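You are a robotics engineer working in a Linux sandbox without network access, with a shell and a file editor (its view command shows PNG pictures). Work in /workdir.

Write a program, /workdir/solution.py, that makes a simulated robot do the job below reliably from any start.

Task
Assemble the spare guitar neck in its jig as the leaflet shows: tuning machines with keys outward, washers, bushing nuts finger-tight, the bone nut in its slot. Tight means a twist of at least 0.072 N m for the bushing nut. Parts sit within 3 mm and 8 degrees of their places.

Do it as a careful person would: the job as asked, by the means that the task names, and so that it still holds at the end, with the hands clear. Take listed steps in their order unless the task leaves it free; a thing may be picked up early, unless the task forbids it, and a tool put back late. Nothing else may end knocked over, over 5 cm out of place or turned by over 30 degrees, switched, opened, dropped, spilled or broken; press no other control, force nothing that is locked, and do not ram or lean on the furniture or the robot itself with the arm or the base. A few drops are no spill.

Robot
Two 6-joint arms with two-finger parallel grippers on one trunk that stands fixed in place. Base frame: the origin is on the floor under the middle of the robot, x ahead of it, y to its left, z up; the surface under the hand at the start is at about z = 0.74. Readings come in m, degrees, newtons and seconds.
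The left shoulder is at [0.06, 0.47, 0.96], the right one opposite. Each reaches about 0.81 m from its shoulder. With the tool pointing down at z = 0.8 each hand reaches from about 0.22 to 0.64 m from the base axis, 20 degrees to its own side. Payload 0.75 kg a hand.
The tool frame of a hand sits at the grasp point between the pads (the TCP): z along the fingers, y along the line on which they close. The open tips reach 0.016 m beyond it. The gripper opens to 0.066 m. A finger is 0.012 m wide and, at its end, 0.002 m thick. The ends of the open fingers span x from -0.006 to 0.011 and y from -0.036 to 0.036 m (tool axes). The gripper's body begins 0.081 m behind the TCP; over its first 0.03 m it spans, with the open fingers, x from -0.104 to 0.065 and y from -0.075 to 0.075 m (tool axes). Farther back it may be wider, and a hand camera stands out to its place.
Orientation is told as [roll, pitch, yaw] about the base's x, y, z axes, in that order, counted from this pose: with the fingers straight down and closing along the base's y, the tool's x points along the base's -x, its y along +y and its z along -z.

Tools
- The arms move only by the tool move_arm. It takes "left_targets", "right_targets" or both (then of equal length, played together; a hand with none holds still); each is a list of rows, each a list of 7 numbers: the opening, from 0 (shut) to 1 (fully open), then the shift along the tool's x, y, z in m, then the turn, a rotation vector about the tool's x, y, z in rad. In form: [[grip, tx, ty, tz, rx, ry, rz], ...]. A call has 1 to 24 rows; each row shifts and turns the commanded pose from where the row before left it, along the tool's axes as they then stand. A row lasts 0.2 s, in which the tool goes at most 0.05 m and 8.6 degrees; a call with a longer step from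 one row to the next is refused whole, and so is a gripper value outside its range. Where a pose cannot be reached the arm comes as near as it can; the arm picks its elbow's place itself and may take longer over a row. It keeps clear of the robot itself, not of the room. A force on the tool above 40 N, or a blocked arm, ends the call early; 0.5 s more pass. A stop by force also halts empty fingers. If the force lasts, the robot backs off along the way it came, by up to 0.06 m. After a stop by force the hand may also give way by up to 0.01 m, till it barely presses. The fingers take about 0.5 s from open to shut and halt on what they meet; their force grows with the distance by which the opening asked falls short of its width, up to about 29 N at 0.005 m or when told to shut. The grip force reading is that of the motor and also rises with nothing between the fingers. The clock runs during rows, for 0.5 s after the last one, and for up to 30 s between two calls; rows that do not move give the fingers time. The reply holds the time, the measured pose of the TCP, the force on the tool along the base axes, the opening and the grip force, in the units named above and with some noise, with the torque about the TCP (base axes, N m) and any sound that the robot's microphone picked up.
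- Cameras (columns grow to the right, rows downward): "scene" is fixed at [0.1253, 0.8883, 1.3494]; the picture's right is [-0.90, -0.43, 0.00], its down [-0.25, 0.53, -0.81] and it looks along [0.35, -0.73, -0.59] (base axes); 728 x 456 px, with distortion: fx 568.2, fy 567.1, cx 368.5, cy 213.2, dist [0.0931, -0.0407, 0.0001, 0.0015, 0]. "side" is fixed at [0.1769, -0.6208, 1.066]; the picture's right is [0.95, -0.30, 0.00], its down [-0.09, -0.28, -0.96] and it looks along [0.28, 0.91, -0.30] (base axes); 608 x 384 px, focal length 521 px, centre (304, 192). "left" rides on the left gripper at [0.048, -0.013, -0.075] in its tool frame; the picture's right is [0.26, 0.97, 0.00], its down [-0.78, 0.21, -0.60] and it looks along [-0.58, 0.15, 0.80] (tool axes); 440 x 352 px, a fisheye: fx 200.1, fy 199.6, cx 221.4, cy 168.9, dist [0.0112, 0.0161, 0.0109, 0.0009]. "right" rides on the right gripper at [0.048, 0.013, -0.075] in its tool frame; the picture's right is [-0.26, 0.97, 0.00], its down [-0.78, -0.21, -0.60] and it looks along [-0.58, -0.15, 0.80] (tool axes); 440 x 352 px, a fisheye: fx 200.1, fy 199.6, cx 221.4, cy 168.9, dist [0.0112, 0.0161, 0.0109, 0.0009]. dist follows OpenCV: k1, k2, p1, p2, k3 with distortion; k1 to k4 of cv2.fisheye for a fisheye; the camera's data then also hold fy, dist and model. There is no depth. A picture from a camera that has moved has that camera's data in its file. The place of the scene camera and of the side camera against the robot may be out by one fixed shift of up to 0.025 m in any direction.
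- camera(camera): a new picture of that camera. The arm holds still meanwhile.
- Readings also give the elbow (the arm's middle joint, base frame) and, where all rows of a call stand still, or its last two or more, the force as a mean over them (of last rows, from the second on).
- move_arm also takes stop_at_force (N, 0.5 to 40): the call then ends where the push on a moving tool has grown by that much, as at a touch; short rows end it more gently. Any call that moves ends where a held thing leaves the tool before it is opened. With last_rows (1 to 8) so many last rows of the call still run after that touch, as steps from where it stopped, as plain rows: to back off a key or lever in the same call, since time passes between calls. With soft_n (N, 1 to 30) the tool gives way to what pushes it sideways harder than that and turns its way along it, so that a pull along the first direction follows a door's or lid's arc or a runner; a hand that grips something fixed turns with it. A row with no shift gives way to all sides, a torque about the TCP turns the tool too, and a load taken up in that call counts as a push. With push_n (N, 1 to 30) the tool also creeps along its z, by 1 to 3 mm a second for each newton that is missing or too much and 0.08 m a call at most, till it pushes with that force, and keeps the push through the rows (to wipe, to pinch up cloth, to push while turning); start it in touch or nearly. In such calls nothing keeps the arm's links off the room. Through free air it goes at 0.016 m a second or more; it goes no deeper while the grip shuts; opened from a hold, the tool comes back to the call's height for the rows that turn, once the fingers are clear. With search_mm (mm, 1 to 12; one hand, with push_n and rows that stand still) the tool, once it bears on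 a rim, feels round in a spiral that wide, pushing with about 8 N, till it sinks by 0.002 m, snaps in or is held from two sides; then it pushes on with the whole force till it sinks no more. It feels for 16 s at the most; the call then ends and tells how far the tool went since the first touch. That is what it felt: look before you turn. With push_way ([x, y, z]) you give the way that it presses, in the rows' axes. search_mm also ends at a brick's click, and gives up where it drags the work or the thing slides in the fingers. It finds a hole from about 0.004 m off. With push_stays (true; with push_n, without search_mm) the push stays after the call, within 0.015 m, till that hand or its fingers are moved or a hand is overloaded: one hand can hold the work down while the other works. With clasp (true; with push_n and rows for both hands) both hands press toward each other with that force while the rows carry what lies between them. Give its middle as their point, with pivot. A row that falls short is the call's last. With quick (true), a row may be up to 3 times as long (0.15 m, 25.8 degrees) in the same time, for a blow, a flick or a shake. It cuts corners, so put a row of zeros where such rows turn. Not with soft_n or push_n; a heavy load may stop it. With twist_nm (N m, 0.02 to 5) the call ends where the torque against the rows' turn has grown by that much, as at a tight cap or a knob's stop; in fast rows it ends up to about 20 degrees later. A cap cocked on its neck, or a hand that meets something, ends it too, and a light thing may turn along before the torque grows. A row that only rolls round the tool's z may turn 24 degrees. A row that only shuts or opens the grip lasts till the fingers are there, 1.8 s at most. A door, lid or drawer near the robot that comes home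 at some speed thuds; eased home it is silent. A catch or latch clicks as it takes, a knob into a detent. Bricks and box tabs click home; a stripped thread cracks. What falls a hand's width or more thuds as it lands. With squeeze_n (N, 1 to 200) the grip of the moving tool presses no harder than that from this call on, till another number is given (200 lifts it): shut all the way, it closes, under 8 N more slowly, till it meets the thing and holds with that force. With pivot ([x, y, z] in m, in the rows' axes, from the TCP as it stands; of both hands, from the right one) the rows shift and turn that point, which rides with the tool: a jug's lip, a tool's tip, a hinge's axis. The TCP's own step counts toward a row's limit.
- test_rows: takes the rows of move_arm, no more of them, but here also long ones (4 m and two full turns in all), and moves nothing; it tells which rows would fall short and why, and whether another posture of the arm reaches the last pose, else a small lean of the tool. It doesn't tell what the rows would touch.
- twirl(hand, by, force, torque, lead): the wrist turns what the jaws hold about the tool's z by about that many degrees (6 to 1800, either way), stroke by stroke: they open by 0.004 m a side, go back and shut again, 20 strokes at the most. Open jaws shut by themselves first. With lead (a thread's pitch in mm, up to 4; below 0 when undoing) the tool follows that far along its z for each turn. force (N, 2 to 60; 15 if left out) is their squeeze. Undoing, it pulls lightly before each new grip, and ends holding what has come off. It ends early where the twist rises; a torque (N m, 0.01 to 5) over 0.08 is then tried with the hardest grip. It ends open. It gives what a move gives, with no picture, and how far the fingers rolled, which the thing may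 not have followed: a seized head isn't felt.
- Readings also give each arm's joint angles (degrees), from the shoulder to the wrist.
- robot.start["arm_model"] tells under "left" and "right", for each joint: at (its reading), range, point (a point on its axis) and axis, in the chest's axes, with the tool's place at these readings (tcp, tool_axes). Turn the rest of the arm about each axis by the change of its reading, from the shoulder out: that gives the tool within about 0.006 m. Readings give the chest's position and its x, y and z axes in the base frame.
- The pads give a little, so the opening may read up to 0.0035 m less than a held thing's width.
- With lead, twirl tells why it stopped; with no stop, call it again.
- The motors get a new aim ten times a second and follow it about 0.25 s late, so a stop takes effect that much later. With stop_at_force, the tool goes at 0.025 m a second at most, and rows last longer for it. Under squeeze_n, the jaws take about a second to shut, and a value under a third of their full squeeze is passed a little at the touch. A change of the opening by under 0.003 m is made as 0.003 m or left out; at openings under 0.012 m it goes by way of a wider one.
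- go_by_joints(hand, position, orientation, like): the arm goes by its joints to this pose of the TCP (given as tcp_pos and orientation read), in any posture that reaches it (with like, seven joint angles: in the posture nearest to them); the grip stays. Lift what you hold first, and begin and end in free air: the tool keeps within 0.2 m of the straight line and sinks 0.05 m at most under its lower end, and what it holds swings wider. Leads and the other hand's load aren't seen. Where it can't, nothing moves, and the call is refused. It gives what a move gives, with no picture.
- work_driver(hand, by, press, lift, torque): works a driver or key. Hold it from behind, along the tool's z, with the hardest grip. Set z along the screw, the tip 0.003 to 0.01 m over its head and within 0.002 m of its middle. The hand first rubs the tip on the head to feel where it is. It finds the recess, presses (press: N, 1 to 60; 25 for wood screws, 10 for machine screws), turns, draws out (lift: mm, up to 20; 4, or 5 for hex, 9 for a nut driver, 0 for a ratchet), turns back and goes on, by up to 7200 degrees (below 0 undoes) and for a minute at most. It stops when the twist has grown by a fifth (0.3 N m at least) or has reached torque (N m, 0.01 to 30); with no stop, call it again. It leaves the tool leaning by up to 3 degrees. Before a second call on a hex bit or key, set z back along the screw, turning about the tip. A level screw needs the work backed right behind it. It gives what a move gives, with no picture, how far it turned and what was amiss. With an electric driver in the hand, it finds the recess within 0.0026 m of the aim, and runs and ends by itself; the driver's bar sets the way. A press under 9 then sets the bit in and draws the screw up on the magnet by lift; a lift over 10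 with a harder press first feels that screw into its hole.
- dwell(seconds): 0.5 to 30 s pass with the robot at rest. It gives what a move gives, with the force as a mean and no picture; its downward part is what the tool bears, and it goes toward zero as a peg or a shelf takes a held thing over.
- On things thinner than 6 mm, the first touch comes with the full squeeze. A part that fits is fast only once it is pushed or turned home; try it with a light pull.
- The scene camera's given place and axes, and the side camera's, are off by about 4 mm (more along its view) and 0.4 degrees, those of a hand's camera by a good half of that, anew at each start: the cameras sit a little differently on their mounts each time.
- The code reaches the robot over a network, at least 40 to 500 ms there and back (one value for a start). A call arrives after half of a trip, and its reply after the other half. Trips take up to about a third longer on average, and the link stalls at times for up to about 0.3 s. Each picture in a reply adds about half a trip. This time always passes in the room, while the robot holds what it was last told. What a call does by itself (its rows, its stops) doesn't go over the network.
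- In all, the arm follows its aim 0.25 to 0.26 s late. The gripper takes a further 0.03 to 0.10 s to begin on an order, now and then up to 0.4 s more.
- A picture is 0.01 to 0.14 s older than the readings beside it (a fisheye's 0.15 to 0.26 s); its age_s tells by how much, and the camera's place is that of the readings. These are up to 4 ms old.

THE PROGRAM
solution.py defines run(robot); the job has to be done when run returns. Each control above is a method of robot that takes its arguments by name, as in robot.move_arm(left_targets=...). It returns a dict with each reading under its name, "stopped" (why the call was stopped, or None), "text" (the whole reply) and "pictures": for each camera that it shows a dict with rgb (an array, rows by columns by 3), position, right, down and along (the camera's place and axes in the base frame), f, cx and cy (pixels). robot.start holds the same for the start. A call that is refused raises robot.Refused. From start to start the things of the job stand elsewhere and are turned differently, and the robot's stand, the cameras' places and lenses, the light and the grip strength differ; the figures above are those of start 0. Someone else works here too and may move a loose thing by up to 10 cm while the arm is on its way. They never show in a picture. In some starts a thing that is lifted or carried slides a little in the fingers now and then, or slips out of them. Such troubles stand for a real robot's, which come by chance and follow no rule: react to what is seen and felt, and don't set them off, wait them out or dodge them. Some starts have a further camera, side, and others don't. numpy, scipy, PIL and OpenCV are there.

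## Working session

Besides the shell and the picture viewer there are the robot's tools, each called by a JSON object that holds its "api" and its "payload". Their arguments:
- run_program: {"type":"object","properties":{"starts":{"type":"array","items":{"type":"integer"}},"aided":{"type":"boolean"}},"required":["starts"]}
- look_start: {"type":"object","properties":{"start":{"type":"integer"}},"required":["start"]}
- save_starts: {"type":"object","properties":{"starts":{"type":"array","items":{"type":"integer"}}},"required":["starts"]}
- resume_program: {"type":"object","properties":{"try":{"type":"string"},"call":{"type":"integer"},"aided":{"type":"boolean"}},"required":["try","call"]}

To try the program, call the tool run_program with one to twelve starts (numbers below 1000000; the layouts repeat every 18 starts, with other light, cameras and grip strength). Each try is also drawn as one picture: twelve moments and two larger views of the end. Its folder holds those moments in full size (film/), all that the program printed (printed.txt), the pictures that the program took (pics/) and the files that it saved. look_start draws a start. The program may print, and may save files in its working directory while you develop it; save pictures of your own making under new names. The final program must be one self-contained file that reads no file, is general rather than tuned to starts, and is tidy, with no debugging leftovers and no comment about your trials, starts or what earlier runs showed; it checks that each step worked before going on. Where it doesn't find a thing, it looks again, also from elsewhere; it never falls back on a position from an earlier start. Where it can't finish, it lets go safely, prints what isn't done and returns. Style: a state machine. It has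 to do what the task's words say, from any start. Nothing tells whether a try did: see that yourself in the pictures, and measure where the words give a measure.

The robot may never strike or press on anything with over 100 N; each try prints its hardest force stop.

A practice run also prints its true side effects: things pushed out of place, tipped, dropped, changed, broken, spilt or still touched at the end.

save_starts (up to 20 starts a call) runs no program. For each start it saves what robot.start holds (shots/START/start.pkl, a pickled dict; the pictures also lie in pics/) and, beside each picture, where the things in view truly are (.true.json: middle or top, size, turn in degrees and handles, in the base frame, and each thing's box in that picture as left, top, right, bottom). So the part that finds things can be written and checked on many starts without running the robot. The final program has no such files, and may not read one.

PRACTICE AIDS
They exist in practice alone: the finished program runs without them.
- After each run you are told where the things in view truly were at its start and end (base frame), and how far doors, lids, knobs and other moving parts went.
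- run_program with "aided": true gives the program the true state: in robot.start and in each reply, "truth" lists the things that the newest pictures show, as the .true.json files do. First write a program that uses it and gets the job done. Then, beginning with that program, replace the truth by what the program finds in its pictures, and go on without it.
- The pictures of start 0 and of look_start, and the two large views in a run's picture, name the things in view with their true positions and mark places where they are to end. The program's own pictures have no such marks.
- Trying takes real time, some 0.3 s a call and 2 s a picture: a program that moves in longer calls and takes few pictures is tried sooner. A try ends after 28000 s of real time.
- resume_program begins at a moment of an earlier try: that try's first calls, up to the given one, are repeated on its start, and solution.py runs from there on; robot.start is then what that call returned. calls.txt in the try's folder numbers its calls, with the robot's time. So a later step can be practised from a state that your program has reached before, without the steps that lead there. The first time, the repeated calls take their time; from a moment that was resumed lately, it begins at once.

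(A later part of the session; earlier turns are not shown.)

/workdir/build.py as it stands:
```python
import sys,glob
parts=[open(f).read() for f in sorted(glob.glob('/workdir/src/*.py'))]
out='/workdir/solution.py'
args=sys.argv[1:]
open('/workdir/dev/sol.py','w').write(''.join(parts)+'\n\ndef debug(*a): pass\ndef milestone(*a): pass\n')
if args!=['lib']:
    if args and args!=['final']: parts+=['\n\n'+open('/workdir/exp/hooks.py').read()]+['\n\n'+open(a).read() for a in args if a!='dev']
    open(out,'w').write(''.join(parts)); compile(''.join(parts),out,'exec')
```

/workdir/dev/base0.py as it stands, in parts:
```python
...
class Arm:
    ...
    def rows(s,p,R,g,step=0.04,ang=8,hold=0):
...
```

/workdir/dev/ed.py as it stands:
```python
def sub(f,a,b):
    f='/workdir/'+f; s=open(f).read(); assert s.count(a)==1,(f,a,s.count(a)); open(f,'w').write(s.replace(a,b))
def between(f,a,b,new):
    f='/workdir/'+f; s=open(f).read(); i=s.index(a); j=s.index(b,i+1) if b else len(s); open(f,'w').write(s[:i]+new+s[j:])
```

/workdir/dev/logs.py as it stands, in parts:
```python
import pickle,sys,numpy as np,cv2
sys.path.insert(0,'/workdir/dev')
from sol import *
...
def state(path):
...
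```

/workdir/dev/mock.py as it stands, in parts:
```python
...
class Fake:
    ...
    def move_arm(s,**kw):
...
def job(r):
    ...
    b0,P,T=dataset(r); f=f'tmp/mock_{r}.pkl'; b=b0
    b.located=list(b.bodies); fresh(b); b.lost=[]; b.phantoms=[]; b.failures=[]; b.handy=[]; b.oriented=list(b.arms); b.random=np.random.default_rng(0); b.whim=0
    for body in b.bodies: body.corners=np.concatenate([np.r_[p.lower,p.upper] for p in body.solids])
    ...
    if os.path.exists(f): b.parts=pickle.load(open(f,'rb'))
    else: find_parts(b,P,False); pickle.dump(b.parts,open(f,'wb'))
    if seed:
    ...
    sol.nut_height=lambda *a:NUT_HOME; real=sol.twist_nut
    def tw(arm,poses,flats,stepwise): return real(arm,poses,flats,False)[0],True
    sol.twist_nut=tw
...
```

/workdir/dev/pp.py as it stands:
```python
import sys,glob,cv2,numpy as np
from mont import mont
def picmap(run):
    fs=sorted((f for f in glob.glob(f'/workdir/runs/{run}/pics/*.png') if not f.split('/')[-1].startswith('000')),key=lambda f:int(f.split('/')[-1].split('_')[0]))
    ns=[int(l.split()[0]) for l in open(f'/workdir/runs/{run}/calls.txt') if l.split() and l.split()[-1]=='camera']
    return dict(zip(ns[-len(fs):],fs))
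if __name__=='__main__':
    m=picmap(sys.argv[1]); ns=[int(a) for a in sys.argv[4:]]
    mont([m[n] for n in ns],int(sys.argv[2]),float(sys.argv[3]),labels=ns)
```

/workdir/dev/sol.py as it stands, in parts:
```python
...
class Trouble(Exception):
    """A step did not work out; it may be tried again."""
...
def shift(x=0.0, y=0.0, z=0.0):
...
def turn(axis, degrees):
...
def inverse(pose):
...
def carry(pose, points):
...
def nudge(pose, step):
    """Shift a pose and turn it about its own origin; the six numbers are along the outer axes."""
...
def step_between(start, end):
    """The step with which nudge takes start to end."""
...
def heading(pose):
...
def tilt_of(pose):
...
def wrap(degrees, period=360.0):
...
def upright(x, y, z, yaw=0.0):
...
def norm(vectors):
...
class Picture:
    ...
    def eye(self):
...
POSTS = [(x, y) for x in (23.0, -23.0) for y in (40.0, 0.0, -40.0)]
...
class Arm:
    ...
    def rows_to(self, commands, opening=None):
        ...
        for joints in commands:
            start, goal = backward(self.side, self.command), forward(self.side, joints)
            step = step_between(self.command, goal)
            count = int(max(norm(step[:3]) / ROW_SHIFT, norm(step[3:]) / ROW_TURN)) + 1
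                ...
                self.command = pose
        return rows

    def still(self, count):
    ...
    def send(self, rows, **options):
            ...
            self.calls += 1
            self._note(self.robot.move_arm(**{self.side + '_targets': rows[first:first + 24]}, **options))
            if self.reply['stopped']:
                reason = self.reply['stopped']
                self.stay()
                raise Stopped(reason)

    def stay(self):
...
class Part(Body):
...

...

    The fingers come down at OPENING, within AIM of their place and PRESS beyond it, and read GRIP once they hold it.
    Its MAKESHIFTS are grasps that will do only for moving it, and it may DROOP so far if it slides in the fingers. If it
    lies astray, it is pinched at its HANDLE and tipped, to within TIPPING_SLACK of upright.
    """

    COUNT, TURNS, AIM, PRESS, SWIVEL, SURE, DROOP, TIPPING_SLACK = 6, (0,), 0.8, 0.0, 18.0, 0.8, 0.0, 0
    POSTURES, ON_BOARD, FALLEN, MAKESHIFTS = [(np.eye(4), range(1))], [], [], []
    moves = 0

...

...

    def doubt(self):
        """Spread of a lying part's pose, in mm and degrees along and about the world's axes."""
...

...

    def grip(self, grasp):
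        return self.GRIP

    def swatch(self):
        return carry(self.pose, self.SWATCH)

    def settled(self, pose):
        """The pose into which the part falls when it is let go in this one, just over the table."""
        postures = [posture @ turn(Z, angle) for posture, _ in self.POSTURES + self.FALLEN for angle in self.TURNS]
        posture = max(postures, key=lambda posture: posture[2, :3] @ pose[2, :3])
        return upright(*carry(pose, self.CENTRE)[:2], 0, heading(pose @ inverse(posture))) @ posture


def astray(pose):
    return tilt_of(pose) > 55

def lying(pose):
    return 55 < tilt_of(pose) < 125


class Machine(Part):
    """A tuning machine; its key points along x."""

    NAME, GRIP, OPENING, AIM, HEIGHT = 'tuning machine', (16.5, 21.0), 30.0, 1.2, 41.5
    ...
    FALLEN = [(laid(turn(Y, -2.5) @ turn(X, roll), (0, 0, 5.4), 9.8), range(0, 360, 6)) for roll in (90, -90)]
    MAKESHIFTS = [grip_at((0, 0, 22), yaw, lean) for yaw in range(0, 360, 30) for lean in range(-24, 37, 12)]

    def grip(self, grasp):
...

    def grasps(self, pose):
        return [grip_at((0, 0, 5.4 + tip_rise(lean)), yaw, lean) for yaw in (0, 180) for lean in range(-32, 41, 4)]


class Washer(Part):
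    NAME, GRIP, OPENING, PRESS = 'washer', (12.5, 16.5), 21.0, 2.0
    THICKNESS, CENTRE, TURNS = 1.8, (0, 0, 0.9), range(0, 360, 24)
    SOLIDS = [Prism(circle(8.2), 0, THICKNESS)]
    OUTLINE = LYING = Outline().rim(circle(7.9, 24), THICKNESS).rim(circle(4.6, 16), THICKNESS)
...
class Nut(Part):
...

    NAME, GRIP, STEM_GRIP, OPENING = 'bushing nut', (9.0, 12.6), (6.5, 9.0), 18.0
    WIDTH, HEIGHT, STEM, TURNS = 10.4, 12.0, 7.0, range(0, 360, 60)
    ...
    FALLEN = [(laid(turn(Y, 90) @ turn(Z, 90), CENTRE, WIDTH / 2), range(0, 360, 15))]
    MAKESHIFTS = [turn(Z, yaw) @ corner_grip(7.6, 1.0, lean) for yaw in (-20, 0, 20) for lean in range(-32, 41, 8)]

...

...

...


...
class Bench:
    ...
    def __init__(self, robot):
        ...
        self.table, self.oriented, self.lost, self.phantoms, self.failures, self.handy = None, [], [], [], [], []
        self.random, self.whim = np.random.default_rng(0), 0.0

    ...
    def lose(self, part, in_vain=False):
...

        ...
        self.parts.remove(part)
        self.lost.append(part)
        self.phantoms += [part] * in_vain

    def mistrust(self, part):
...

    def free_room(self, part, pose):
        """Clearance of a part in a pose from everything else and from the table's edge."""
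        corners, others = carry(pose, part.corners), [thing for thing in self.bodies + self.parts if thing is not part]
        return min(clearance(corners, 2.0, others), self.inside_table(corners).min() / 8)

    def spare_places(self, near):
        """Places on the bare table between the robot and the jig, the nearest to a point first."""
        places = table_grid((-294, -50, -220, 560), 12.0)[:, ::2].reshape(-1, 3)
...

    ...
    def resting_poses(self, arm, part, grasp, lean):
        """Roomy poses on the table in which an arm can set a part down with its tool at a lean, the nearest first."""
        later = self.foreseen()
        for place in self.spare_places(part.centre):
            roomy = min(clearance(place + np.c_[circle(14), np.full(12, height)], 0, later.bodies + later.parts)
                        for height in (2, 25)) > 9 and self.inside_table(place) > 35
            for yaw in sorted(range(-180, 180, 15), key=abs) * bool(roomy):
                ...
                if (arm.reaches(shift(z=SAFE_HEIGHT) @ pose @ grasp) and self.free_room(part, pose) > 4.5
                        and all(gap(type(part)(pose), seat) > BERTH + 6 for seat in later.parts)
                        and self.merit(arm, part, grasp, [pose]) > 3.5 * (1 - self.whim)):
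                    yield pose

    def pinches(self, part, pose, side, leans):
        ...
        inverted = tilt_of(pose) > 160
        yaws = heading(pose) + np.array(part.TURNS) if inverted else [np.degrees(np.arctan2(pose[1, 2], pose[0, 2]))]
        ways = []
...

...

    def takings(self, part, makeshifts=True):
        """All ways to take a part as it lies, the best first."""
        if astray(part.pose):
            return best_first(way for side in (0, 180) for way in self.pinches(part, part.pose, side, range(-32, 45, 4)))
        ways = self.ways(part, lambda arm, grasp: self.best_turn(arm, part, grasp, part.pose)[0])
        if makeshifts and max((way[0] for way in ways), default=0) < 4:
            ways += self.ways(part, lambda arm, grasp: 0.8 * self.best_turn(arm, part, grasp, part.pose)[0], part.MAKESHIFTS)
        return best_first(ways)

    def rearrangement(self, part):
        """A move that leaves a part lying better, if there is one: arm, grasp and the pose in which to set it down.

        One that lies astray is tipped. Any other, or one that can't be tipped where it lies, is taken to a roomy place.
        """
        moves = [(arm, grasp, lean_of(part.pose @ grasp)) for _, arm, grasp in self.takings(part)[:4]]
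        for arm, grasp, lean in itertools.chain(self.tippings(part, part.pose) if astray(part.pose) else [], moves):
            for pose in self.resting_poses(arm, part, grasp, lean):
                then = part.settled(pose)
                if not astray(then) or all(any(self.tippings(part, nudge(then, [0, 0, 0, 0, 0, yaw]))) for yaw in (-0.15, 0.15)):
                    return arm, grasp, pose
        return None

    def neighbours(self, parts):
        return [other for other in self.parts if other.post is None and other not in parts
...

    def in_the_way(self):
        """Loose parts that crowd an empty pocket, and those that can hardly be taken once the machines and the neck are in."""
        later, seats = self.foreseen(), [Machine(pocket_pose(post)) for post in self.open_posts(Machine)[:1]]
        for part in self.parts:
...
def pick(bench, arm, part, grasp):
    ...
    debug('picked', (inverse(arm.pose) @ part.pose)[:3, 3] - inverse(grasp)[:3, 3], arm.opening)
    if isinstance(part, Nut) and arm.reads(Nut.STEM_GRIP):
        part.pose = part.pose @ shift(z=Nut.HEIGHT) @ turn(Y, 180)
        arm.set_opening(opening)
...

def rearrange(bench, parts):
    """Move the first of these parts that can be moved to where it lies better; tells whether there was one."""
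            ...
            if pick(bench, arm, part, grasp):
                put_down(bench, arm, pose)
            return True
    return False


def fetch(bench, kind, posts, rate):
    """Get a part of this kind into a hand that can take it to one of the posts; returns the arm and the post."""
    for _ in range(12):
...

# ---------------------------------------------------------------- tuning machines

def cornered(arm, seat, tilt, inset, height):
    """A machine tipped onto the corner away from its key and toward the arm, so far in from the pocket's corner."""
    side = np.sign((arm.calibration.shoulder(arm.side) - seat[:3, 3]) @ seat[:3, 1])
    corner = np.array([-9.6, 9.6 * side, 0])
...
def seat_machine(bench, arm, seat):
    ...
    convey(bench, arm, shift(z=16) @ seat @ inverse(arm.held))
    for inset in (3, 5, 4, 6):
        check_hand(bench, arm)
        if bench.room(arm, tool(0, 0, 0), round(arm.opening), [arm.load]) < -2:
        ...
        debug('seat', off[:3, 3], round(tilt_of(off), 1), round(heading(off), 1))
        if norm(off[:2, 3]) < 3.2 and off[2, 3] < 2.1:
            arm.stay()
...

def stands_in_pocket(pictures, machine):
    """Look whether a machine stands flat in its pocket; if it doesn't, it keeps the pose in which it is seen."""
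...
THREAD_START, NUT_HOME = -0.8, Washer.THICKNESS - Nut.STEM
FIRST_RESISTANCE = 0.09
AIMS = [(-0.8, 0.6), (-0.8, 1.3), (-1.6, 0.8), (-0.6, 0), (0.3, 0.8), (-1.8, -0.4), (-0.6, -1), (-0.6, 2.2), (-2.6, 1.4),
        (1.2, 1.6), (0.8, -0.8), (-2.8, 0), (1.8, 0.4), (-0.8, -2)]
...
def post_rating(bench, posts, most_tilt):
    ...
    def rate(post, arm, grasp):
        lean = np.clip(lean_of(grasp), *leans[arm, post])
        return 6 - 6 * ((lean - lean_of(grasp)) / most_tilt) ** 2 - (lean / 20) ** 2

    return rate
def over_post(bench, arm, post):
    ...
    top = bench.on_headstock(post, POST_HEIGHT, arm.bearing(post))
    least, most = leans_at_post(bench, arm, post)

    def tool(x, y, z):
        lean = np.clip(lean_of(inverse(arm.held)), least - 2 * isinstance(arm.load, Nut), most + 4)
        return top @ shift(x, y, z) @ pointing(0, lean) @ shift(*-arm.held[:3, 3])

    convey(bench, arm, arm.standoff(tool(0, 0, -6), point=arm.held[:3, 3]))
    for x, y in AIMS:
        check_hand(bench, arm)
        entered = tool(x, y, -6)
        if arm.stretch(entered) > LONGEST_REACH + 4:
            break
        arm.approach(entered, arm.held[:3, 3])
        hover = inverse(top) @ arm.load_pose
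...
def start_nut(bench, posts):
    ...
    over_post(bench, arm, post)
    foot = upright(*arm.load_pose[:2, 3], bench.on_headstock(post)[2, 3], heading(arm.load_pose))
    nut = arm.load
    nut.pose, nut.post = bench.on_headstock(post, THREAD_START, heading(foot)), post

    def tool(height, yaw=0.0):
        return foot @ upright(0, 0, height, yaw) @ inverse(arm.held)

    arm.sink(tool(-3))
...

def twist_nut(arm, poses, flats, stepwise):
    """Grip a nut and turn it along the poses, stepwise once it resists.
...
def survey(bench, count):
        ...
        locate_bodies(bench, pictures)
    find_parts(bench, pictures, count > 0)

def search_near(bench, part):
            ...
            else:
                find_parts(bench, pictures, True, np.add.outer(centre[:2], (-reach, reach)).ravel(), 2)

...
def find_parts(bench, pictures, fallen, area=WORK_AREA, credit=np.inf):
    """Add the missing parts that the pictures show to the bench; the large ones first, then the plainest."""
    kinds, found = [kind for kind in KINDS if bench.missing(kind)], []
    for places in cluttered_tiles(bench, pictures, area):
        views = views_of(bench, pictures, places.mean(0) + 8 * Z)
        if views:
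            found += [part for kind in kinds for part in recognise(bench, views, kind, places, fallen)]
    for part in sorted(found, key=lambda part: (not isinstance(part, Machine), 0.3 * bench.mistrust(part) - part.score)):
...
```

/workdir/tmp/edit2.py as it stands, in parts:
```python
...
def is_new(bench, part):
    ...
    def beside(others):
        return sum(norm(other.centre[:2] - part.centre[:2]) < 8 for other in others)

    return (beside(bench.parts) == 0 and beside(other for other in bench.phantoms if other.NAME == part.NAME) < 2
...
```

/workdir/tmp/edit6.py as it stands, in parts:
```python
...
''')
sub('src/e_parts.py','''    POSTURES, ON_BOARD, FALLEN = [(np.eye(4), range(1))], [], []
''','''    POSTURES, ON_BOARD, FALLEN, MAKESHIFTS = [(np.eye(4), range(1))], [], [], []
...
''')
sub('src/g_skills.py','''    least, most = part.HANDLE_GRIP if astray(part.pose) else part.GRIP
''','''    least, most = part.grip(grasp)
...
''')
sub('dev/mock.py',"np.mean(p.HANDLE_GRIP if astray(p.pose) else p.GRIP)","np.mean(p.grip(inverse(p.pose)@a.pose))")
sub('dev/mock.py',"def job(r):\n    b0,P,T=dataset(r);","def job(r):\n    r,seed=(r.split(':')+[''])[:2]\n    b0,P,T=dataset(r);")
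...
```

```bash
cd /workdir && cat > tmp/e1.py <<'EOF'
import sys; sys.path.insert(0,'/workdir/dev')
from ed import *
D,E,F,G,H,I,K,L,M=['src/'+n+'.py' for n in 'd_arm e_parts f_shop g_skills h_neck i_fasten k_survey l_finder m_job'.split()]
# A
between(D,"            start, goal = backward(self.side, self.command), forward(self.side, joints)\n","        return rows\n",
"""            start, whole = self.command, step_between(self.command, forward(self.side, joints))
            count = int(max(norm(whole[:3]) / ROW_SHIFT, norm(whole[3:]) / ROW_TURN)) + 1
            for index in range(1, count + 1):
                pose = nudge(start, whole * index / count)
                step = step_between(np.eye(4), inverse(self.command) @ pose)
                rows.append([self.grip, *map(float, step[:3] / 1000), *map(float, step[3:])])
                self.command = pose
""")
sub(D,"""            self._note(self.robot.move_arm(**{self.side + '_targets': rows[first:first + 24]}, **options))
""","""            try:
                self._note(self.robot.move_arm(**{self.side + '_targets': rows[first:first + 24]}, **options))
            except self.robot.Refused:
                self.stay()
                raise
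""")
# B
sub(I,"        return 6 - 6 * ((lean - lean_of(grasp)) / most_tilt) ** 2 - (lean / 20) ** 2\n",
"        return 6 - 6 * ((lean - lean_of(grasp)) / most_tilt) ** 2 - (lean / 20) ** 2 - max(lean_of(grasp) - 28, 0) / 8\n")
sub(I,"""    least, most = leans_at_post(bench, arm, post)

    def tool(x, y, z):
        lean = np.clip(lean_of(inverse(arm.held)), least - 2 * isinstance(arm.load, Nut), most + 4)
""","""    (least, most), is_nut = leans_at_post(bench, arm, post), isinstance(arm.load, Nut)

    def tool(x, y, z):
        lean = np.clip(lean_of(inverse(arm.held)), least - 2 * is_nut, most + 4)
""")
sub(I,"""    for x, y in AIMS:
        check_hand(bench, arm)
        entered = tool(x, y, -6)
        if arm.stretch(entered) > LONGEST_REACH + 4:
            break
""","""    for x, y in AIMS[:8] if is_nut else AIMS:
        check_hand(bench, arm)
        entered = tool(x, y, -6)
        if arm.stretch(entered) > LONGEST_REACH + 4 or is_nut and tilt_of(entered @ arm.held) > 4:
            break
""")
sub(I,"""    foot = upright(*arm.load_pose[:2, 3], bench.on_headstock(post)[2, 3], heading(arm.load_pose))
    nut = arm.load
""","""    nut, grasp = arm.load, inverse(upright(*arm.load_pose[:3, 3], heading(arm.load_pose))) @ arm.pose
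    foot = upright(*arm.load_pose[:2, 3], bench.on_headstock(post)[2, 3], heading(arm.load_pose))
""")
sub(I,"        return foot @ upright(0, 0, height, yaw) @ inverse(arm.held)\n","        return foot @ upright(0, 0, height, yaw) @ grasp\n")
# C
between(F,"    def free_room(self, part, pose):","    def spare_places",
'''    def free_room(self, part, pose):
        """Clearance of a part that comes down to a pose, from everything else and from the table's edge."""
        corners = np.concatenate([carry(pose, part.corners) + height * Z for height in range(0, 41, 10)])
        others = [thing for thing in self.bodies + self.parts if thing is not part]
        return min(clearance(corners, 2.0, others), self.inside_table(corners).min() / 8)

''')
# D
sub(F,"""        later = self.foreseen()
        for place in self.spare_places(part.centre):
""","""        later = self.foreseen()
        others = later.parts + [other for other in self.parts if other is not part]
        for place in self.spare_places(part.centre):
""")
sub(F,"for seat in later.parts)\n                        and self.merit","for other in others)\n                        and self.merit")
sub(F,"gap(type(part)(pose), seat) > BERTH + 6","gap(type(part)(pose), other) > BERTH + 6")
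sub(F,"""                then = part.settled(pose)
                if not astray(then) or all(any(self.tippings(part, nudge(then, [0, 0, 0, 0, 0, yaw]))) for yaw in (-0.15, 0.15)):
                    return arm, grasp, pose
""","""                then = part.settled(pose)
                changed = abs(tilt_of(then) - tilt_of(part.pose)) > 30 or norm(carry(then, part.CENTRE) - part.centre) > 25
                if changed and (not astray(then) or all(any(self.tippings(part, nudge(then, [0, 0, 0, 0, 0, yaw])))
                                                        for yaw in (-0.15, 0.15))):
                    return arm, grasp, pose
""")
# E
sub(G,"    for inset in (3, 5, 4, 6):\n","    for attempt, inset in enumerate((3, 5, 4, 6)):\n")
sub(G,"norm(off[:2, 3]) < 3.2 and off[2, 3] < 2.1","norm(off[:2, 3]) < 2.2 + 0.5 * attempt and off[2, 3] < 2.1")
between(G,"def stands_in_pocket(",None,'''def stands_in_pocket(pictures, machine, slack):
    """Look whether a machine stands flat in its pocket, with the top of its post within some slack of its place.

    If it doesn't, it keeps the pose in which it is seen.
    """
    seat = machine.pose = pocket_pose(machine.post)
    seen = sight(pictures, machine, (0.8, 0.8, 0.8, 3, 3, 2))
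    off = inverse(seat) @ machine.pose
    debug('machine', machine.post, off[:3, 3], round(tilt_of(off), 1), round(heading(off), 1), carry(off, (0, 0, 35))[:2])
    machine.done = seen and off[2, 3] < 1.6 and norm(carry(off, (0, 0, 35))[:2]) < slack
    machine.pose = seat if machine.done else machine.pose
    return machine.done


def check_machines(bench, newest=None):
    """Look from several sides whether the machines in the jig stand flat; any other counts as loose again."""
    pictures = look_over(bench, [np.array([x, y, 20.0]) for x in (-25, 25) for y in (-25, 25)], distance=170)
    amiss = [machine for machine in bench.known(Machine)
             if machine.post and not stands_in_pocket(pictures, machine, FRESH_SLACK if machine is newest else POST_SLACK)]
    for machine in amiss:
        machine.post = None
        if machine.score < 0.7 * machine.SURE:
            bench.lose(machine)
    if amiss:
        raise Trouble('a tuning machine does not stand flat in its pocket')


def fit_machine(bench, post):
    """Put a machine into a pocket, or take out the last one that was to follow it if the hand has no room there."""
    seat, model = pocket_pose(post), Machine(np.eye(4))

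    def rate(_, arm, grasp):
        return bench.merit(arm, model, grasp, [seat, cornered(arm, seat, 7, 2.5, 2)])

    later = [machine for other in POSTS[POSTS.index(post):] for machine in bench.known(Machine) if machine.post == other]
    if later and not bench.ways(model, functools.partial(rate, post)):
        later[-1].post, later[-1].done = None, False
        return
    arm, _ = fetch(bench, Machine, [post], rate)
    machine = arm.load
    seat_machine(bench, arm, seat)
    machine.post = post
    if not stands_in_pocket([bench.look(arm)], machine, FRESH_SLACK):
        check_machines(bench, machine)
''')
sub(G,"# ---------------------------------------------------------------- tuning machines\n","# ---------------------------------------------------------------- tuning machines\n\nFRESH_SLACK, POST_SLACK = 2.8, 4.6\n\n")
sub(F,"""for post in self.open_posts(Machine)[:1]]""","""for post in self.open_posts(Machine)[:1]]""")
# G
sub(F,"""        self.lost.append(part)
""","""        self.lost.append(part)
        self.mislaid.add(type(part))
""")
sub(F,"        self.random, self.whim =","        self.mislaid = set()\n        self.random, self.whim =")
sub(L,"recognise(bench, views, kind, places, fallen)]","recognise(bench, views, kind, places, kind in fallen)]")
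sub(L,'''the large ones first, then the plainest."""''','''the large ones first, then the plainest.

    The kinds named as fallen are also sought on their sides.
    """''')
sub(K,"find_parts(bench, pictures, count > 0)","find_parts(bench, pictures, KINDS if count > 2 else bench.mislaid)")
sub(K,"find_parts(bench, pictures, True, np.add","find_parts(bench, pictures, [type(part)], np.add")
# H
between(I,"def twist_nut(",None,'''def twist_nut(arm, poses, stepwise):
    """Grip a nut and turn it along the poses, stepwise once it resists.

    Returns the poses passed and whether the nut has forced the shut fingers apart. That takes their whole strength,
    about 0.1 N m, and so tells that it is tight.
    """
    done = 0
    if stepwise:
        arm.set_opening(0)
    else:
        try:
            arm.work(poses[1:], 0, pace=40, lead=1, twist_nm=FIRST_RESISTANCE)
            return poses, False
        except Stopped:
            done = np.argmin([abs(wrap(heading(arm.pose) - heading(pose))) for pose in poses])
    narrowest = arm.opening
    while done + 1 < len(poses):
        done += 1
        arm.work([poses[done]], pace=40)
        narrowest = min(narrowest, arm.opening)
        if Nut.WIDTH - 1.1 < narrowest < arm.opening - 0.4:
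            return poses[:done + 1], True
    return poses, False


def tighten_nut(bench, nut):
    """Run a nut down by sixths of a turn, with the leaning hand swinging about its axis, till it is tight."""
    def stroke(arm, lean):
        return [bench.on_headstock(nut.post, Washer.THICKNESS + 1.2, arm.bearing(nut.post) + yaw) @ corner_grip(0, 1.2, lean)
                for yaw in STROKE]

    leans = {arm: arm.least_lean(lambda lean: [shift(z=14) @ pose for pose in stroke(arm, lean)]) for arm in bench.arms}
    arm = min(bench.arms, key=leans.get)
    poses = stroke(arm, leans[arm])
    bench.take(arm).travel(arm.standoff(shift(z=1.5) @ poses[0]), nut.OPENING + 4)
    bench.look(arm)
    debug('tighten', nut.post, arm.side, leans[arm])
    arm.land(shift(z=1.5) @ poses[0], 2.0)
    arm.set_opening(0)
    if not arm.reads(nut.GRIP):
        nut.post = None
        bench.lose(nut)
        raise Trouble('a bushing nut has missed its post')
    bias, forced = np.zeros(3), 0
    for count in range(1, THREAD_STROKES + 14):
        nut.strokes += 1
        passed, tight = twist_nut(arm, [shift(*-bias) @ pose for pose in poses], forced or nut.strokes >= THREAD_STROKES)
        debug('stroke', nut.strokes, arm.opening, len(passed), tight, bias)
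        arm.work(passed[::-1], nut.OPENING, pace=40, lead=1)
        bias = np.clip(bias + 0.4 * (carry(arm.pose, TIP) - carry(poses[0], TIP)), -3, 3)
        forced = forced + 1 if tight else 0
        nut.done = forced > 1 and (nut.strokes > 0.8 * THREAD_STROKES or nut_height(bench, arm, nut) < NUT_HOME + 2)
        if nut.done:
            return arm.slide(shift(z=30) @ arm.pose)
        if count % 6 == 0:
            arm.anchor(arm.command)
    if nut_height(bench, arm, nut) > THREAD_START - 1:
        nut.post, nut.strokes = None, 0
    raise Trouble('a bushing nut does not run down its thread')
''')
sub(I,"FIRST_RESISTANCE = 0.09\n","FIRST_RESISTANCE, THREAD_STROKES = 0.09, 35\n")
# F
sub(E,"(9.0, 12.6), (6.5, 9.0), 18.0","(8.5, 13.2), (6.5, 8.5), 18.0")
between(E,"    MAKESHIFTS = [turn(Z, yaw) @ corner_grip(7.6","    def doubt","    strokes = 0\n\n")
sub(E,"""    def grasps(self, pose):
        return [corner_grip(self.STEM + 0.6, 1.0, lean) for lean in range(0, 41, 4)]
""",'''    def grip(self, grasp):
        return self.STEM_GRIP if carry(grasp, TIP)[2] < 5 and grasp[2, 2] > 0 else self.GRIP

    def grasps(self, pose):
        return [corner_grip(self.STEM - 1, 1.0, lean) for lean in range(0, 41, 4)]

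    def makeshifts(self):
        """By the fingertips' corners: from any side if it stands, and lengthwise or crosswise if it lies."""
        yaws, height = np.arange(0, 360 if astray(self.pose) else 60, 10), 0.9
        if lying(self.pose):
            yaws, height = np.add.outer(range(0, 360, 90), (-15, 0, 15)).ravel() + axis_heading(self.pose), -2
        middle = inverse(self.pose) @ upright(*carry(self.pose, (0, 0, 6.5)), heading(self.pose) * (not lying(self.pose)))
        return [middle @ turn(Z, yaw) @ corner_grip(height, 0, lean) for yaw in yaws for lean in range(-30, 43, 4)]
''')
sub(E,"""    MAKESHIFTS = [grip_at((0, 0, 22), yaw, lean) for yaw in range(0, 360, 30) for lean in range(-24, 37, 12)]
""","")
sub(E,"""        return [grip_at((0, 0, 5.4 + tip_rise(lean)), yaw, lean) for yaw in (0, 180) for lean in range(-32, 41, 4)]
""",'''        return [grip_at((0, 0, 5.4 + tip_rise(lean)), yaw, lean) for yaw in (0, 180) for lean in range(-32, 41, 4)]

    def makeshifts(self):
        """By its post."""
        return [grip_at((0, 0, 22), yaw, lean) for yaw in range(0, 360, 30) for lean in range(-24, 37, 12)
                if not astray(self.pose)]
''')
sub(E,"POSTURES, ON_BOARD, FALLEN, MAKESHIFTS = [(np.eye(4), range(1))], [], [], []","POSTURES, ON_BOARD, FALLEN = [(np.eye(4), range(1))], [], []")
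sub(E,"Its MAKESHIFTS are grasps that will do only for moving it, and it may DROOP so far if it slides in the fingers. If it\n    lies astray, it is pinched at its HANDLE and tipped, to within TIPPING_SLACK of upright.",
"It may DROOP so far if it slides in them. If it lies astray, it is pinched at its HANDLE and tipped, to within\n    TIPPING_SLACK of upright.")
sub(E,"""    def swatch(self):
        return carry(self.pose, self.SWATCH)
""",'''    def makeshifts(self):
        """Grasps that will do only for moving it."""
        return []

    def swatch(self):
        return carry(self.pose, self.SWATCH)
''')
sub(E,"""def lying(pose):
    return 55 < tilt_of(pose) < 125
""",'''def lying(pose):
    return 55 < tilt_of(pose) < 125


def axis_heading(pose):
    return np.degrees(np.arctan2(pose[1, 2], pose[0, 2]))
''')
sub(F,"[np.degrees(np.arctan2(pose[1, 2], pose[0, 2]))]","[axis_heading(pose)]")
between(F,"    def takings(self","    def rearrangement",'''    def takings(self, part, makeshifts=True):
        """All ways to take a part as it lies, the best first."""
        def rate(arm, grasp):
            if astray(part.pose):
                return self.merit(arm, part, grasp, [part.pose, shift(z=40) @ part.pose])
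            return self.best_turn(arm, part, grasp, part.pose)[0]

        if astray(part.pose):
            ways = [way for side in (0, 180) for way in self.pinches(part, part.pose, side, range(-32, 45, 4))]
        else:
            ways = self.ways(part, rate)
        if makeshifts and max((way[0] for way in ways), default=0) < 4:
            ways += self.ways(part, lambda arm, grasp: 0.7 * rate(arm, grasp), part.makeshifts())
        return best_first(ways)

''')
sub(G,"    if isinstance(part, Nut) and arm.reads(Nut.STEM_GRIP):\n","    if isinstance(part, Nut) and arm.reads((Nut.STEM_GRIP[0], Nut.GRIP[1])) and not arm.reads(part.grip(grasp)):\n")
EOF
python3 tmp/e1.py && python3 build.py lib && cat dev/logs.py | head -60
```

```text
import pickle,sys,numpy as np,cv2
sys.path.insert(0,'/workdir/dev')
from sol import *
from mont import mont
np.set_printoptions(precision=2,suppress=True,linewidth=200)
from pp import picmap
def load(run):
    log=pickle.load(open(f'/workdir/runs/{run}/log.pkl','rb')); m=None
    cams=[e for e in log if e['kind']=='camera']
    if cams and 'rgb' not in cams[0]['data']:
        import glob
        fs=sorted((f for f in glob.glob(f'/workdir/runs/{run}/pics/*.png') if not f.split('/')[-1].startswith('000')),key=lambda f:int(f.split('/')[-1].split('_')[0]))
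        for e,f in zip([e for e in cams if 'file' not in e],fs): e['file']=f
    return log
def pic(e):
    d=e['data'] if 'rgb' in e['data'] else dict(e['data'],rgb=cv2.imread(e['file'])[...,::-1])
    p=Picture(d); p.pose=e['pose']
    if 'clear' in e: p.clear=np.unpackbits(e['clear'])[:p.clear.size].reshape(p.clear.shape)>0
    else: hide_fingers(p,e['tool'],e['opening'])
    p.e=e; p.tag=e['tag']; p.side=e['side']; p.n=e['n']; p.joints=e['joints']; p.opening=e['opening']; return p
def pics(log,tag=None,lo=0,hi=1e9):
    return [pic(e) for e in log if e['kind']=='camera' and ('tool' in e or 'clear' in e) and lo<=e['n']<=hi and (tag is None or e['tag'].startswith(tag))]
def bgr(p): return np.ascontiguousarray(p.image[...,::-1].astype(np.uint8))
def crop(p,point,half=40,scale=6,marks=(),color=(0,0,255)):
    c=p.project(np.array(point,float)); M=np.array([[scale,0,scale*(half-c[0])],[0,scale,scale*(half-c[1])]])
    im=cv2.warpAffine(bgr(p),M,(int(2*half*scale),)*2,flags=cv2.INTER_CUBIC)
    for poly in marks:
        q=(p.project(np.array(poly,float))-c+half)*scale
        cv2.polylines(im,[np.rint(q*16).astype(np.int32)],False,color,1,cv2.LINE_AA,4)
    return im
def ortho(p,x0,x1,y0,y1,z,res=0.5):
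    g=np.stack(np.meshgrid(np.arange(x0,x1,res),np.arange(y0,y1,res),[z],indexing='ij'),-1)[:,:,0]
    return np.clip(p.read(p.project(g))[...,::-1],0,255).astype(np.uint8).copy()
def true_world(log):
    """function that takes a truth entry to its pose in the world"""
    t=[t for t in log[0]['reply']['truth'] if t['name']=='guitar neck'][0]
    o=np.array(t['centre'])*1000-[115.9,240.25,35]; o[2]=740
    return lambda t: upright(*(np.array(t['centre'])*1000-o),t['yaw'])
def patch(p,T,x0,x1,y0,y1,z,res=0.2):
    g=np.stack(np.meshgrid(np.arange(x0,x1,res),np.arange(y0,y1,res),[z],indexing='ij'),-1)[:,:,0]
    return np.clip(p.read(p.project(carry(T,g)))[...,::-1],0,255).astype(np.uint8).copy()
import sol as _sol
def state(path):
    class U(pickle.Unpickler):
        def persistent_load(s,p): return None
    return U(open('/workdir/runs/'+path,'rb')).load()[0]
def overlay(p,outline,pose,half=50,scale=4,centre=(0,0,0)):
    pts,ways,w=outline.seen_from(carry(inverse(pose),p.eye))
    return crop(p,carry(pose,centre),half,scale,[carry(pose,[a-.5*b,a+.5*b]) for a,b in zip(pts,ways)])
```

```bash
cd /workdir && python3 - <<'EOF'
import sys; sys.path.insert(0,'/workdir/dev')
from ed import *
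sub('src/g_skills.py',"""        later[-1].post, later[-1].done = None, False
        return
""","""        later[-1].post, later[-1].done = None, False
        if rearrange(bench, later[-1:]):
            return
""")
EOF
ls exp; ls runs | tr '\n' ' '; grep -l -i "washer" exp/*.py
```

```text
b1.py
cap.py
common.py
drop.py
e1.py
e1b.py
e2.py
hooks.py
l1.py
m1.py
m2.py
m3.py
n1.py
n2.py
n3.py
n4.py
n5.py
nk.py
notight.py
res.py
s1.py
slip1.py
t1.py
u1.py
u2.py
u3.py
u4.py
u5.py
u6.py
u7.py
u8.py
u9.py
v1.py
w1.py
w2.py
w3.py
which.py
wk.py
002_start0 004_start0 005_start0 005_start20 006_start0 006_start20 007_start0 008_start0 008_start13 008_start23 009_start0 010_start0 011_start0 012_start0 013_start0 014_start0 014_start23 015_start0 016_start0 016_start23 017_start23 018_start0 018_start23 019_start0 020_start0 021_start0 022_start0 023_start0 024_start0 025_start0 026_start0 027_start0 028_start0 029_start0 030_start0 031_start0 032_start0 033_start0 034_start0 035_start0 036_start1 036_start10 036_start5 037_start0 038_start0 039_start0 039_start1 039_start2 040_start0 041_start0 042_start0 043_start0 044_start0 045_start0 046_start0 047_start0 048_start11 048_start23 048_start3 048_start7 049_start116 049_start154 049_start174 049_start193 049_start212 049_start231 049_start269 049_start56 049_start76 049_start96 050_start0 050_start11 050_start13 050_start23 051_start0 051_start11 051_start13 051_start23 052_start1 052_start11 052_start12 052_start13 052_start14 052_start2 052_start3 052_start4 052_start5 052_start8 053_start11 054_start11 055_start11 056_start0 056_start1 056_start10 056_start12 056_start13 056_start15 056_start2 056_start3 056_start4 056_start6 056_start7 056_start9 057_start18 057_start19 057_start22 057_start23 057_start24 057_start25 057_start26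 057_start27 057_start29 057_start30 057_start31 057_start32 exp/drop.py
exp/w1.py
exp/w2.py
exp/w3.py
exp/wk.py
```

```bash
cd /workdir && cat > tmp/e2.py <<'EOF'
import sys; sys.path.insert(0,'/workdir/dev')
from ed import *
D,E,F,G,H,I,K,L,M=['src/'+n+'.py' for n in 'd_arm e_parts f_shop g_skills h_neck i_fasten k_survey l_finder m_job'.split()]
sub(F,"    def neighbours(self",'''    def slides(self, washer):
        """Straight ways along which a flat washer can slide, each with how much better upright fingers get at it there."""
        others, level = [thing for thing in self.bodies + self.parts if thing is not washer], washer.pose[2, 3]

        def room(way):
            return clearance(carry(washer.pose, washer.corners) + way, 0, others, level + 1)

        def worth(way):
            stretch = min(arm.stretch(grip_at(washer.pose[:3, 3] + way, 0, 0)) for arm in self.arms)
            return min(LONGEST_REACH - stretch, 12) + min(room(way), 7) - norm(way) / 40

        for direction in circle(5, 24):
            for way in np.outer(range(1, 19), np.r_[direction, 0]):
                if room(way) < min(room(0 * way), 0) - 0.3:
                    break
                falls = surface(washer.centre + way, self.supports()) < level - 3
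                yield worth(way) - worth(0 * way) - 3 - falls * level / 3, way
                if falls:
                    break

    def dragging(self, washer):
        """How to drag a washer by a fingertip in its hole, if that helps: the arm, the tool's pose there and the way."""
        for _, way in best_first(self.slides(washer))[:60]:
            for lean, yaw, arm in itertools.product((28, 36, 20), (0, 20, -20, 45, -45, 70, -70), self.arms):
                tool = upright(*washer.pose[:3, 3], arm.bearing(washer.centre) + yaw) @ shift(-0.8) @ corner_grip(0, 0, lean)
                poses = [shift(*way * share) @ tool for share in np.linspace(0, 1, 2 + int(norm(way) / 8))]
                if (all(map(arm.reaches, poses + [shift(z=40) @ tool]))
                        and all(self.room(arm, pose, 0, [washer]) > 0.5 for pose in poses)):
                    return arm, tool, way
        return None

    def neighbours(self''')
sub(G,"def rearrange(bench, parts):",'''def drag(bench, arm, washer, tool, way):
    """Drag a washer along with the shut fingers' corner in its hole, and look where it has got to."""
    hook = inverse(washer.pose) @ tool
    bench.take(arm).travel(shift(z=40) @ tool, washer.OPENING)
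    if inspect(bench, arm, washer):
        arm.set_opening(0)
        miss = arm.land(washer.pose @ hook, washer.AIM, press=washer.PRESS)
        washer.pose = shift(*way) @ washer.pose
        bench.lose(washer)
        arm.work([shift(z=-2.5) @ washer.pose @ hook])
        debug('dragged', miss, carry(arm.pose, TIP) - carry(washer.pose @ hook, TIP))
        arm.stay()
        arm.slide(shift(z=30) @ arm.pose)
        search_near(bench, bench.lost.pop())


def rearrange(bench, parts):''')
sub(G,"""                put_down(bench, arm, pose)
            return True
""","""                put_down(bench, arm, pose)
            return True
        if isinstance(part, Washer) and part in bench.stranded() and (move := bench.dragging(part)):
            debug('fetch', 'drag', part.pose[:3, 3], move[0].side, round(lean_of(move[1])), move[2])
            drag(bench, part, *move)
            return True
""")
sub(G,"def drag(bench, arm, washer, tool, way):","def drag(bench, washer, arm, tool, way):")
sub(G,"        if isinstance(part, Washer) and part in bench.stranded() and (move := bench.dragging(part)):\n",
"        move = bench.dragging(part) if isinstance(part, Washer) and not bench.takings(part) else None\n        if move is not None:\n")
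sub(F,'''the arm, the tool's pose there and the way."""
        for _, way in best_first(self.slides(washer))[:60]:''','''the arm, the tool's pose there and the way."""
        flat = tilt_of(washer.pose) < 10 and washer.pose[2, 3] < surface(washer.centre, self.supports()) + 3
        for _, way in best_first(self.slides(washer))[:60 * flat]:''')
EOF
python3 tmp/e2.py && python3 build.py lib && python3 - <<'EOF'
import sys; sys.path.insert(0,'/workdir/dev')
from ed import *
sub('dev/mock.py',"def tw(arm,poses,flats,stepwise): return real(arm,poses,flats,False)[0],True","def tw(arm,poses,stepwise): return real(arm,poses,False)[0],True")
sub('dev/mock.py',"b.handy=[];","b.handy=[]; b.mislaid=set();")
sub('dev/mock.py',"find_parts(b,P,False)","find_parts(b,P,[])")
EOF
cat > tmp/t1.py <<'EOF'
from logs import *
import time,glob
j=state('057_start19/state_64.pkl'); b=j.bench; b.mislaid=set(); b.handy=[]
t=time.time()
for p in b.in_the_way():
    m=b.rearrangement(p); print(p.NAME,p.centre,round(tilt_of(p.pose)),m and (m[0].side,round(lean_of(p.pose@m[1])),round(heading(p.pose@m[1])),m[2][:3,3],round(tilt_of(m[2]))),[round(w[0],1) for w in b.takings(p)[:3]],round(time.time()-t,1))
fs=sorted(glob.glob('runs/057_start18/state_*.pkl'),key=lambda f:int(f.split('_')[-1][:-4]))
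for f in fs:
    j=state(f[5:]); b=j.bench
    if len(b.open_posts(Washer))==1: break
w=b.loose(Washer)[0]; print(f,b.open_posts(Washer))
for xy in [(-70,25),(-85,20),(-55,60),(-55,80),(-34,75),(-34,110),(0,20),(0,0),(20,20),(-25,20),(10,60),(25,-60),(60,0),(0,-20)]:
    p=np.array([*xy,0.]); h=surface(p,b.supports()); w.pose=upright(*xy,h); t=time.time(); line=[]
    for k in range(4):
        if b.takings(w): line.append('take %.1f'%b.takings(w)[0][0]); break
        m=b.dragging(w)
        if m is None: line.append('none'); break
        q=w.pose[:3,3]+m[2]; w.pose=upright(*q[:2],surface(q,b.supports())); line.append((m[0].side,round(lean_of(m[1])),w.pose[:3,3].round().tolist()))
    print(xy,round(float(h)),line,round(time.time()-t,1))
EOF
dev/py tmp/t1.py
```

```text
bushing nut [64.39 22.53  2.25] 180 None [] 0.7
bushing nut [ 62.57 121.53   9.75] 0 ('left', 16, -167, array([-66., 116.,   0.]), 0) [np.float64(5.3), np.float64(5.1), np.float64(5.0)] 1.1Traceback (most recent call last):
  File "/workdir/tmp/t1.py", line 11, in <module>
    w=b.loose(Washer)[0]; print(f,b.open_posts(Washer))
      ~~~~~~~~~~~~~~~^^^
IndexError: list index out of range
```

```bash
cd /workdir && cat > tmp/t2.py <<'EOF'
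from logs import *
j=state('057_start19/state_64.pkl'); b=j.bench; b.mislaid=set(); b.handy=[]
p=[p for p in b.parts if norm(p.centre[:2]-[64.4,22.5])<3][0]
R=[]
for g in p.makeshifts():
    for a in b.arms:
        T=p.pose@g
        r=a.reaches(T); r2=a.reaches(shift(z=40)@T)
        R.append((b.room(a,T,18,[p]) if a.stretch(T)<610 else -99,b.room(a,T,15,[p]) if a.stretch(T)<610 else -99,r,r2,a.side,round(lean_of(T)),round(wrap(heading(T)-180)),round(a.stretch(T)),round(a.stretch(shift(z=40)@T))))
R.sort(key=lambda r:-r[0])
for r in R[:16]: print(np.round(r[:2],1),*r[2:])
print([ (q.NAME[:2],q.centre.round().tolist()) for q in b.parts if norm(q.centre-p.centre)<100])
EOF
dev/py tmp/t2.py; ls runs/057_start18/state_* | tr '\n' ' ' | sed 's/runs.057_start18.//g'
```

```text
[0.9 0.9] False False left 34 -16 605 604
[0.9 0.9] False False right 34 14 605 604
[0.6 0.7] False False right 38 4 609 608
[0.5 0.9] False True right 34 24 596 595
[0.2 0.8] False True left 34 -26 596 595
[-0.   0.1] False False left 38 -6 608 607
[-0.4 -0.4] False True left 38 -16 595 593
[-0.4 -0.4] True True right 38 24 585 584
[-0.4 -0.4] False True right 38 14 595 594
[-0.5 -0.4] False False right 42 4 602 600
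[-0.8 -0.4] True True left 38 -26 585 584
[-0.8 -0.2] False False left 30 -26 608 608
[-1.  -0.4] False False right 30 24 608 608
[-1.2 -1. ] False False left 42 -6 600 598
[-1.2 -0.6] False False right -30 -156 603 602
[-1.5 -0.9] False False left -30 154 603 602
[('bu', [63.0, 122.0, 10.0]), ('bu', [64.0, 23.0, 2.0])]
state_1018.pkl state_1148.pkl state_1292.pkl state_1421.pkl state_155.pkl state_1558.pkl state_160.pkl state_165.pkl state_170.pkl state_1707.pkl state_20.pkl state_227.pkl state_282.pkl state_325.pkl state_329.pkl state_345.pkl state_393.pkl state_420.pkl state_494.pkl state_611.pkl state_634.pkl state_64.pkl state_662.pkl state_677.pkl state_681.pkl state_685.pkl state_714.pkl state_731.pkl state_736.pkl state_740.pkl state_757.pkl state_762.pkl state_779.pkl state_807.pkl state_866.pkl state_888.pkl 
```

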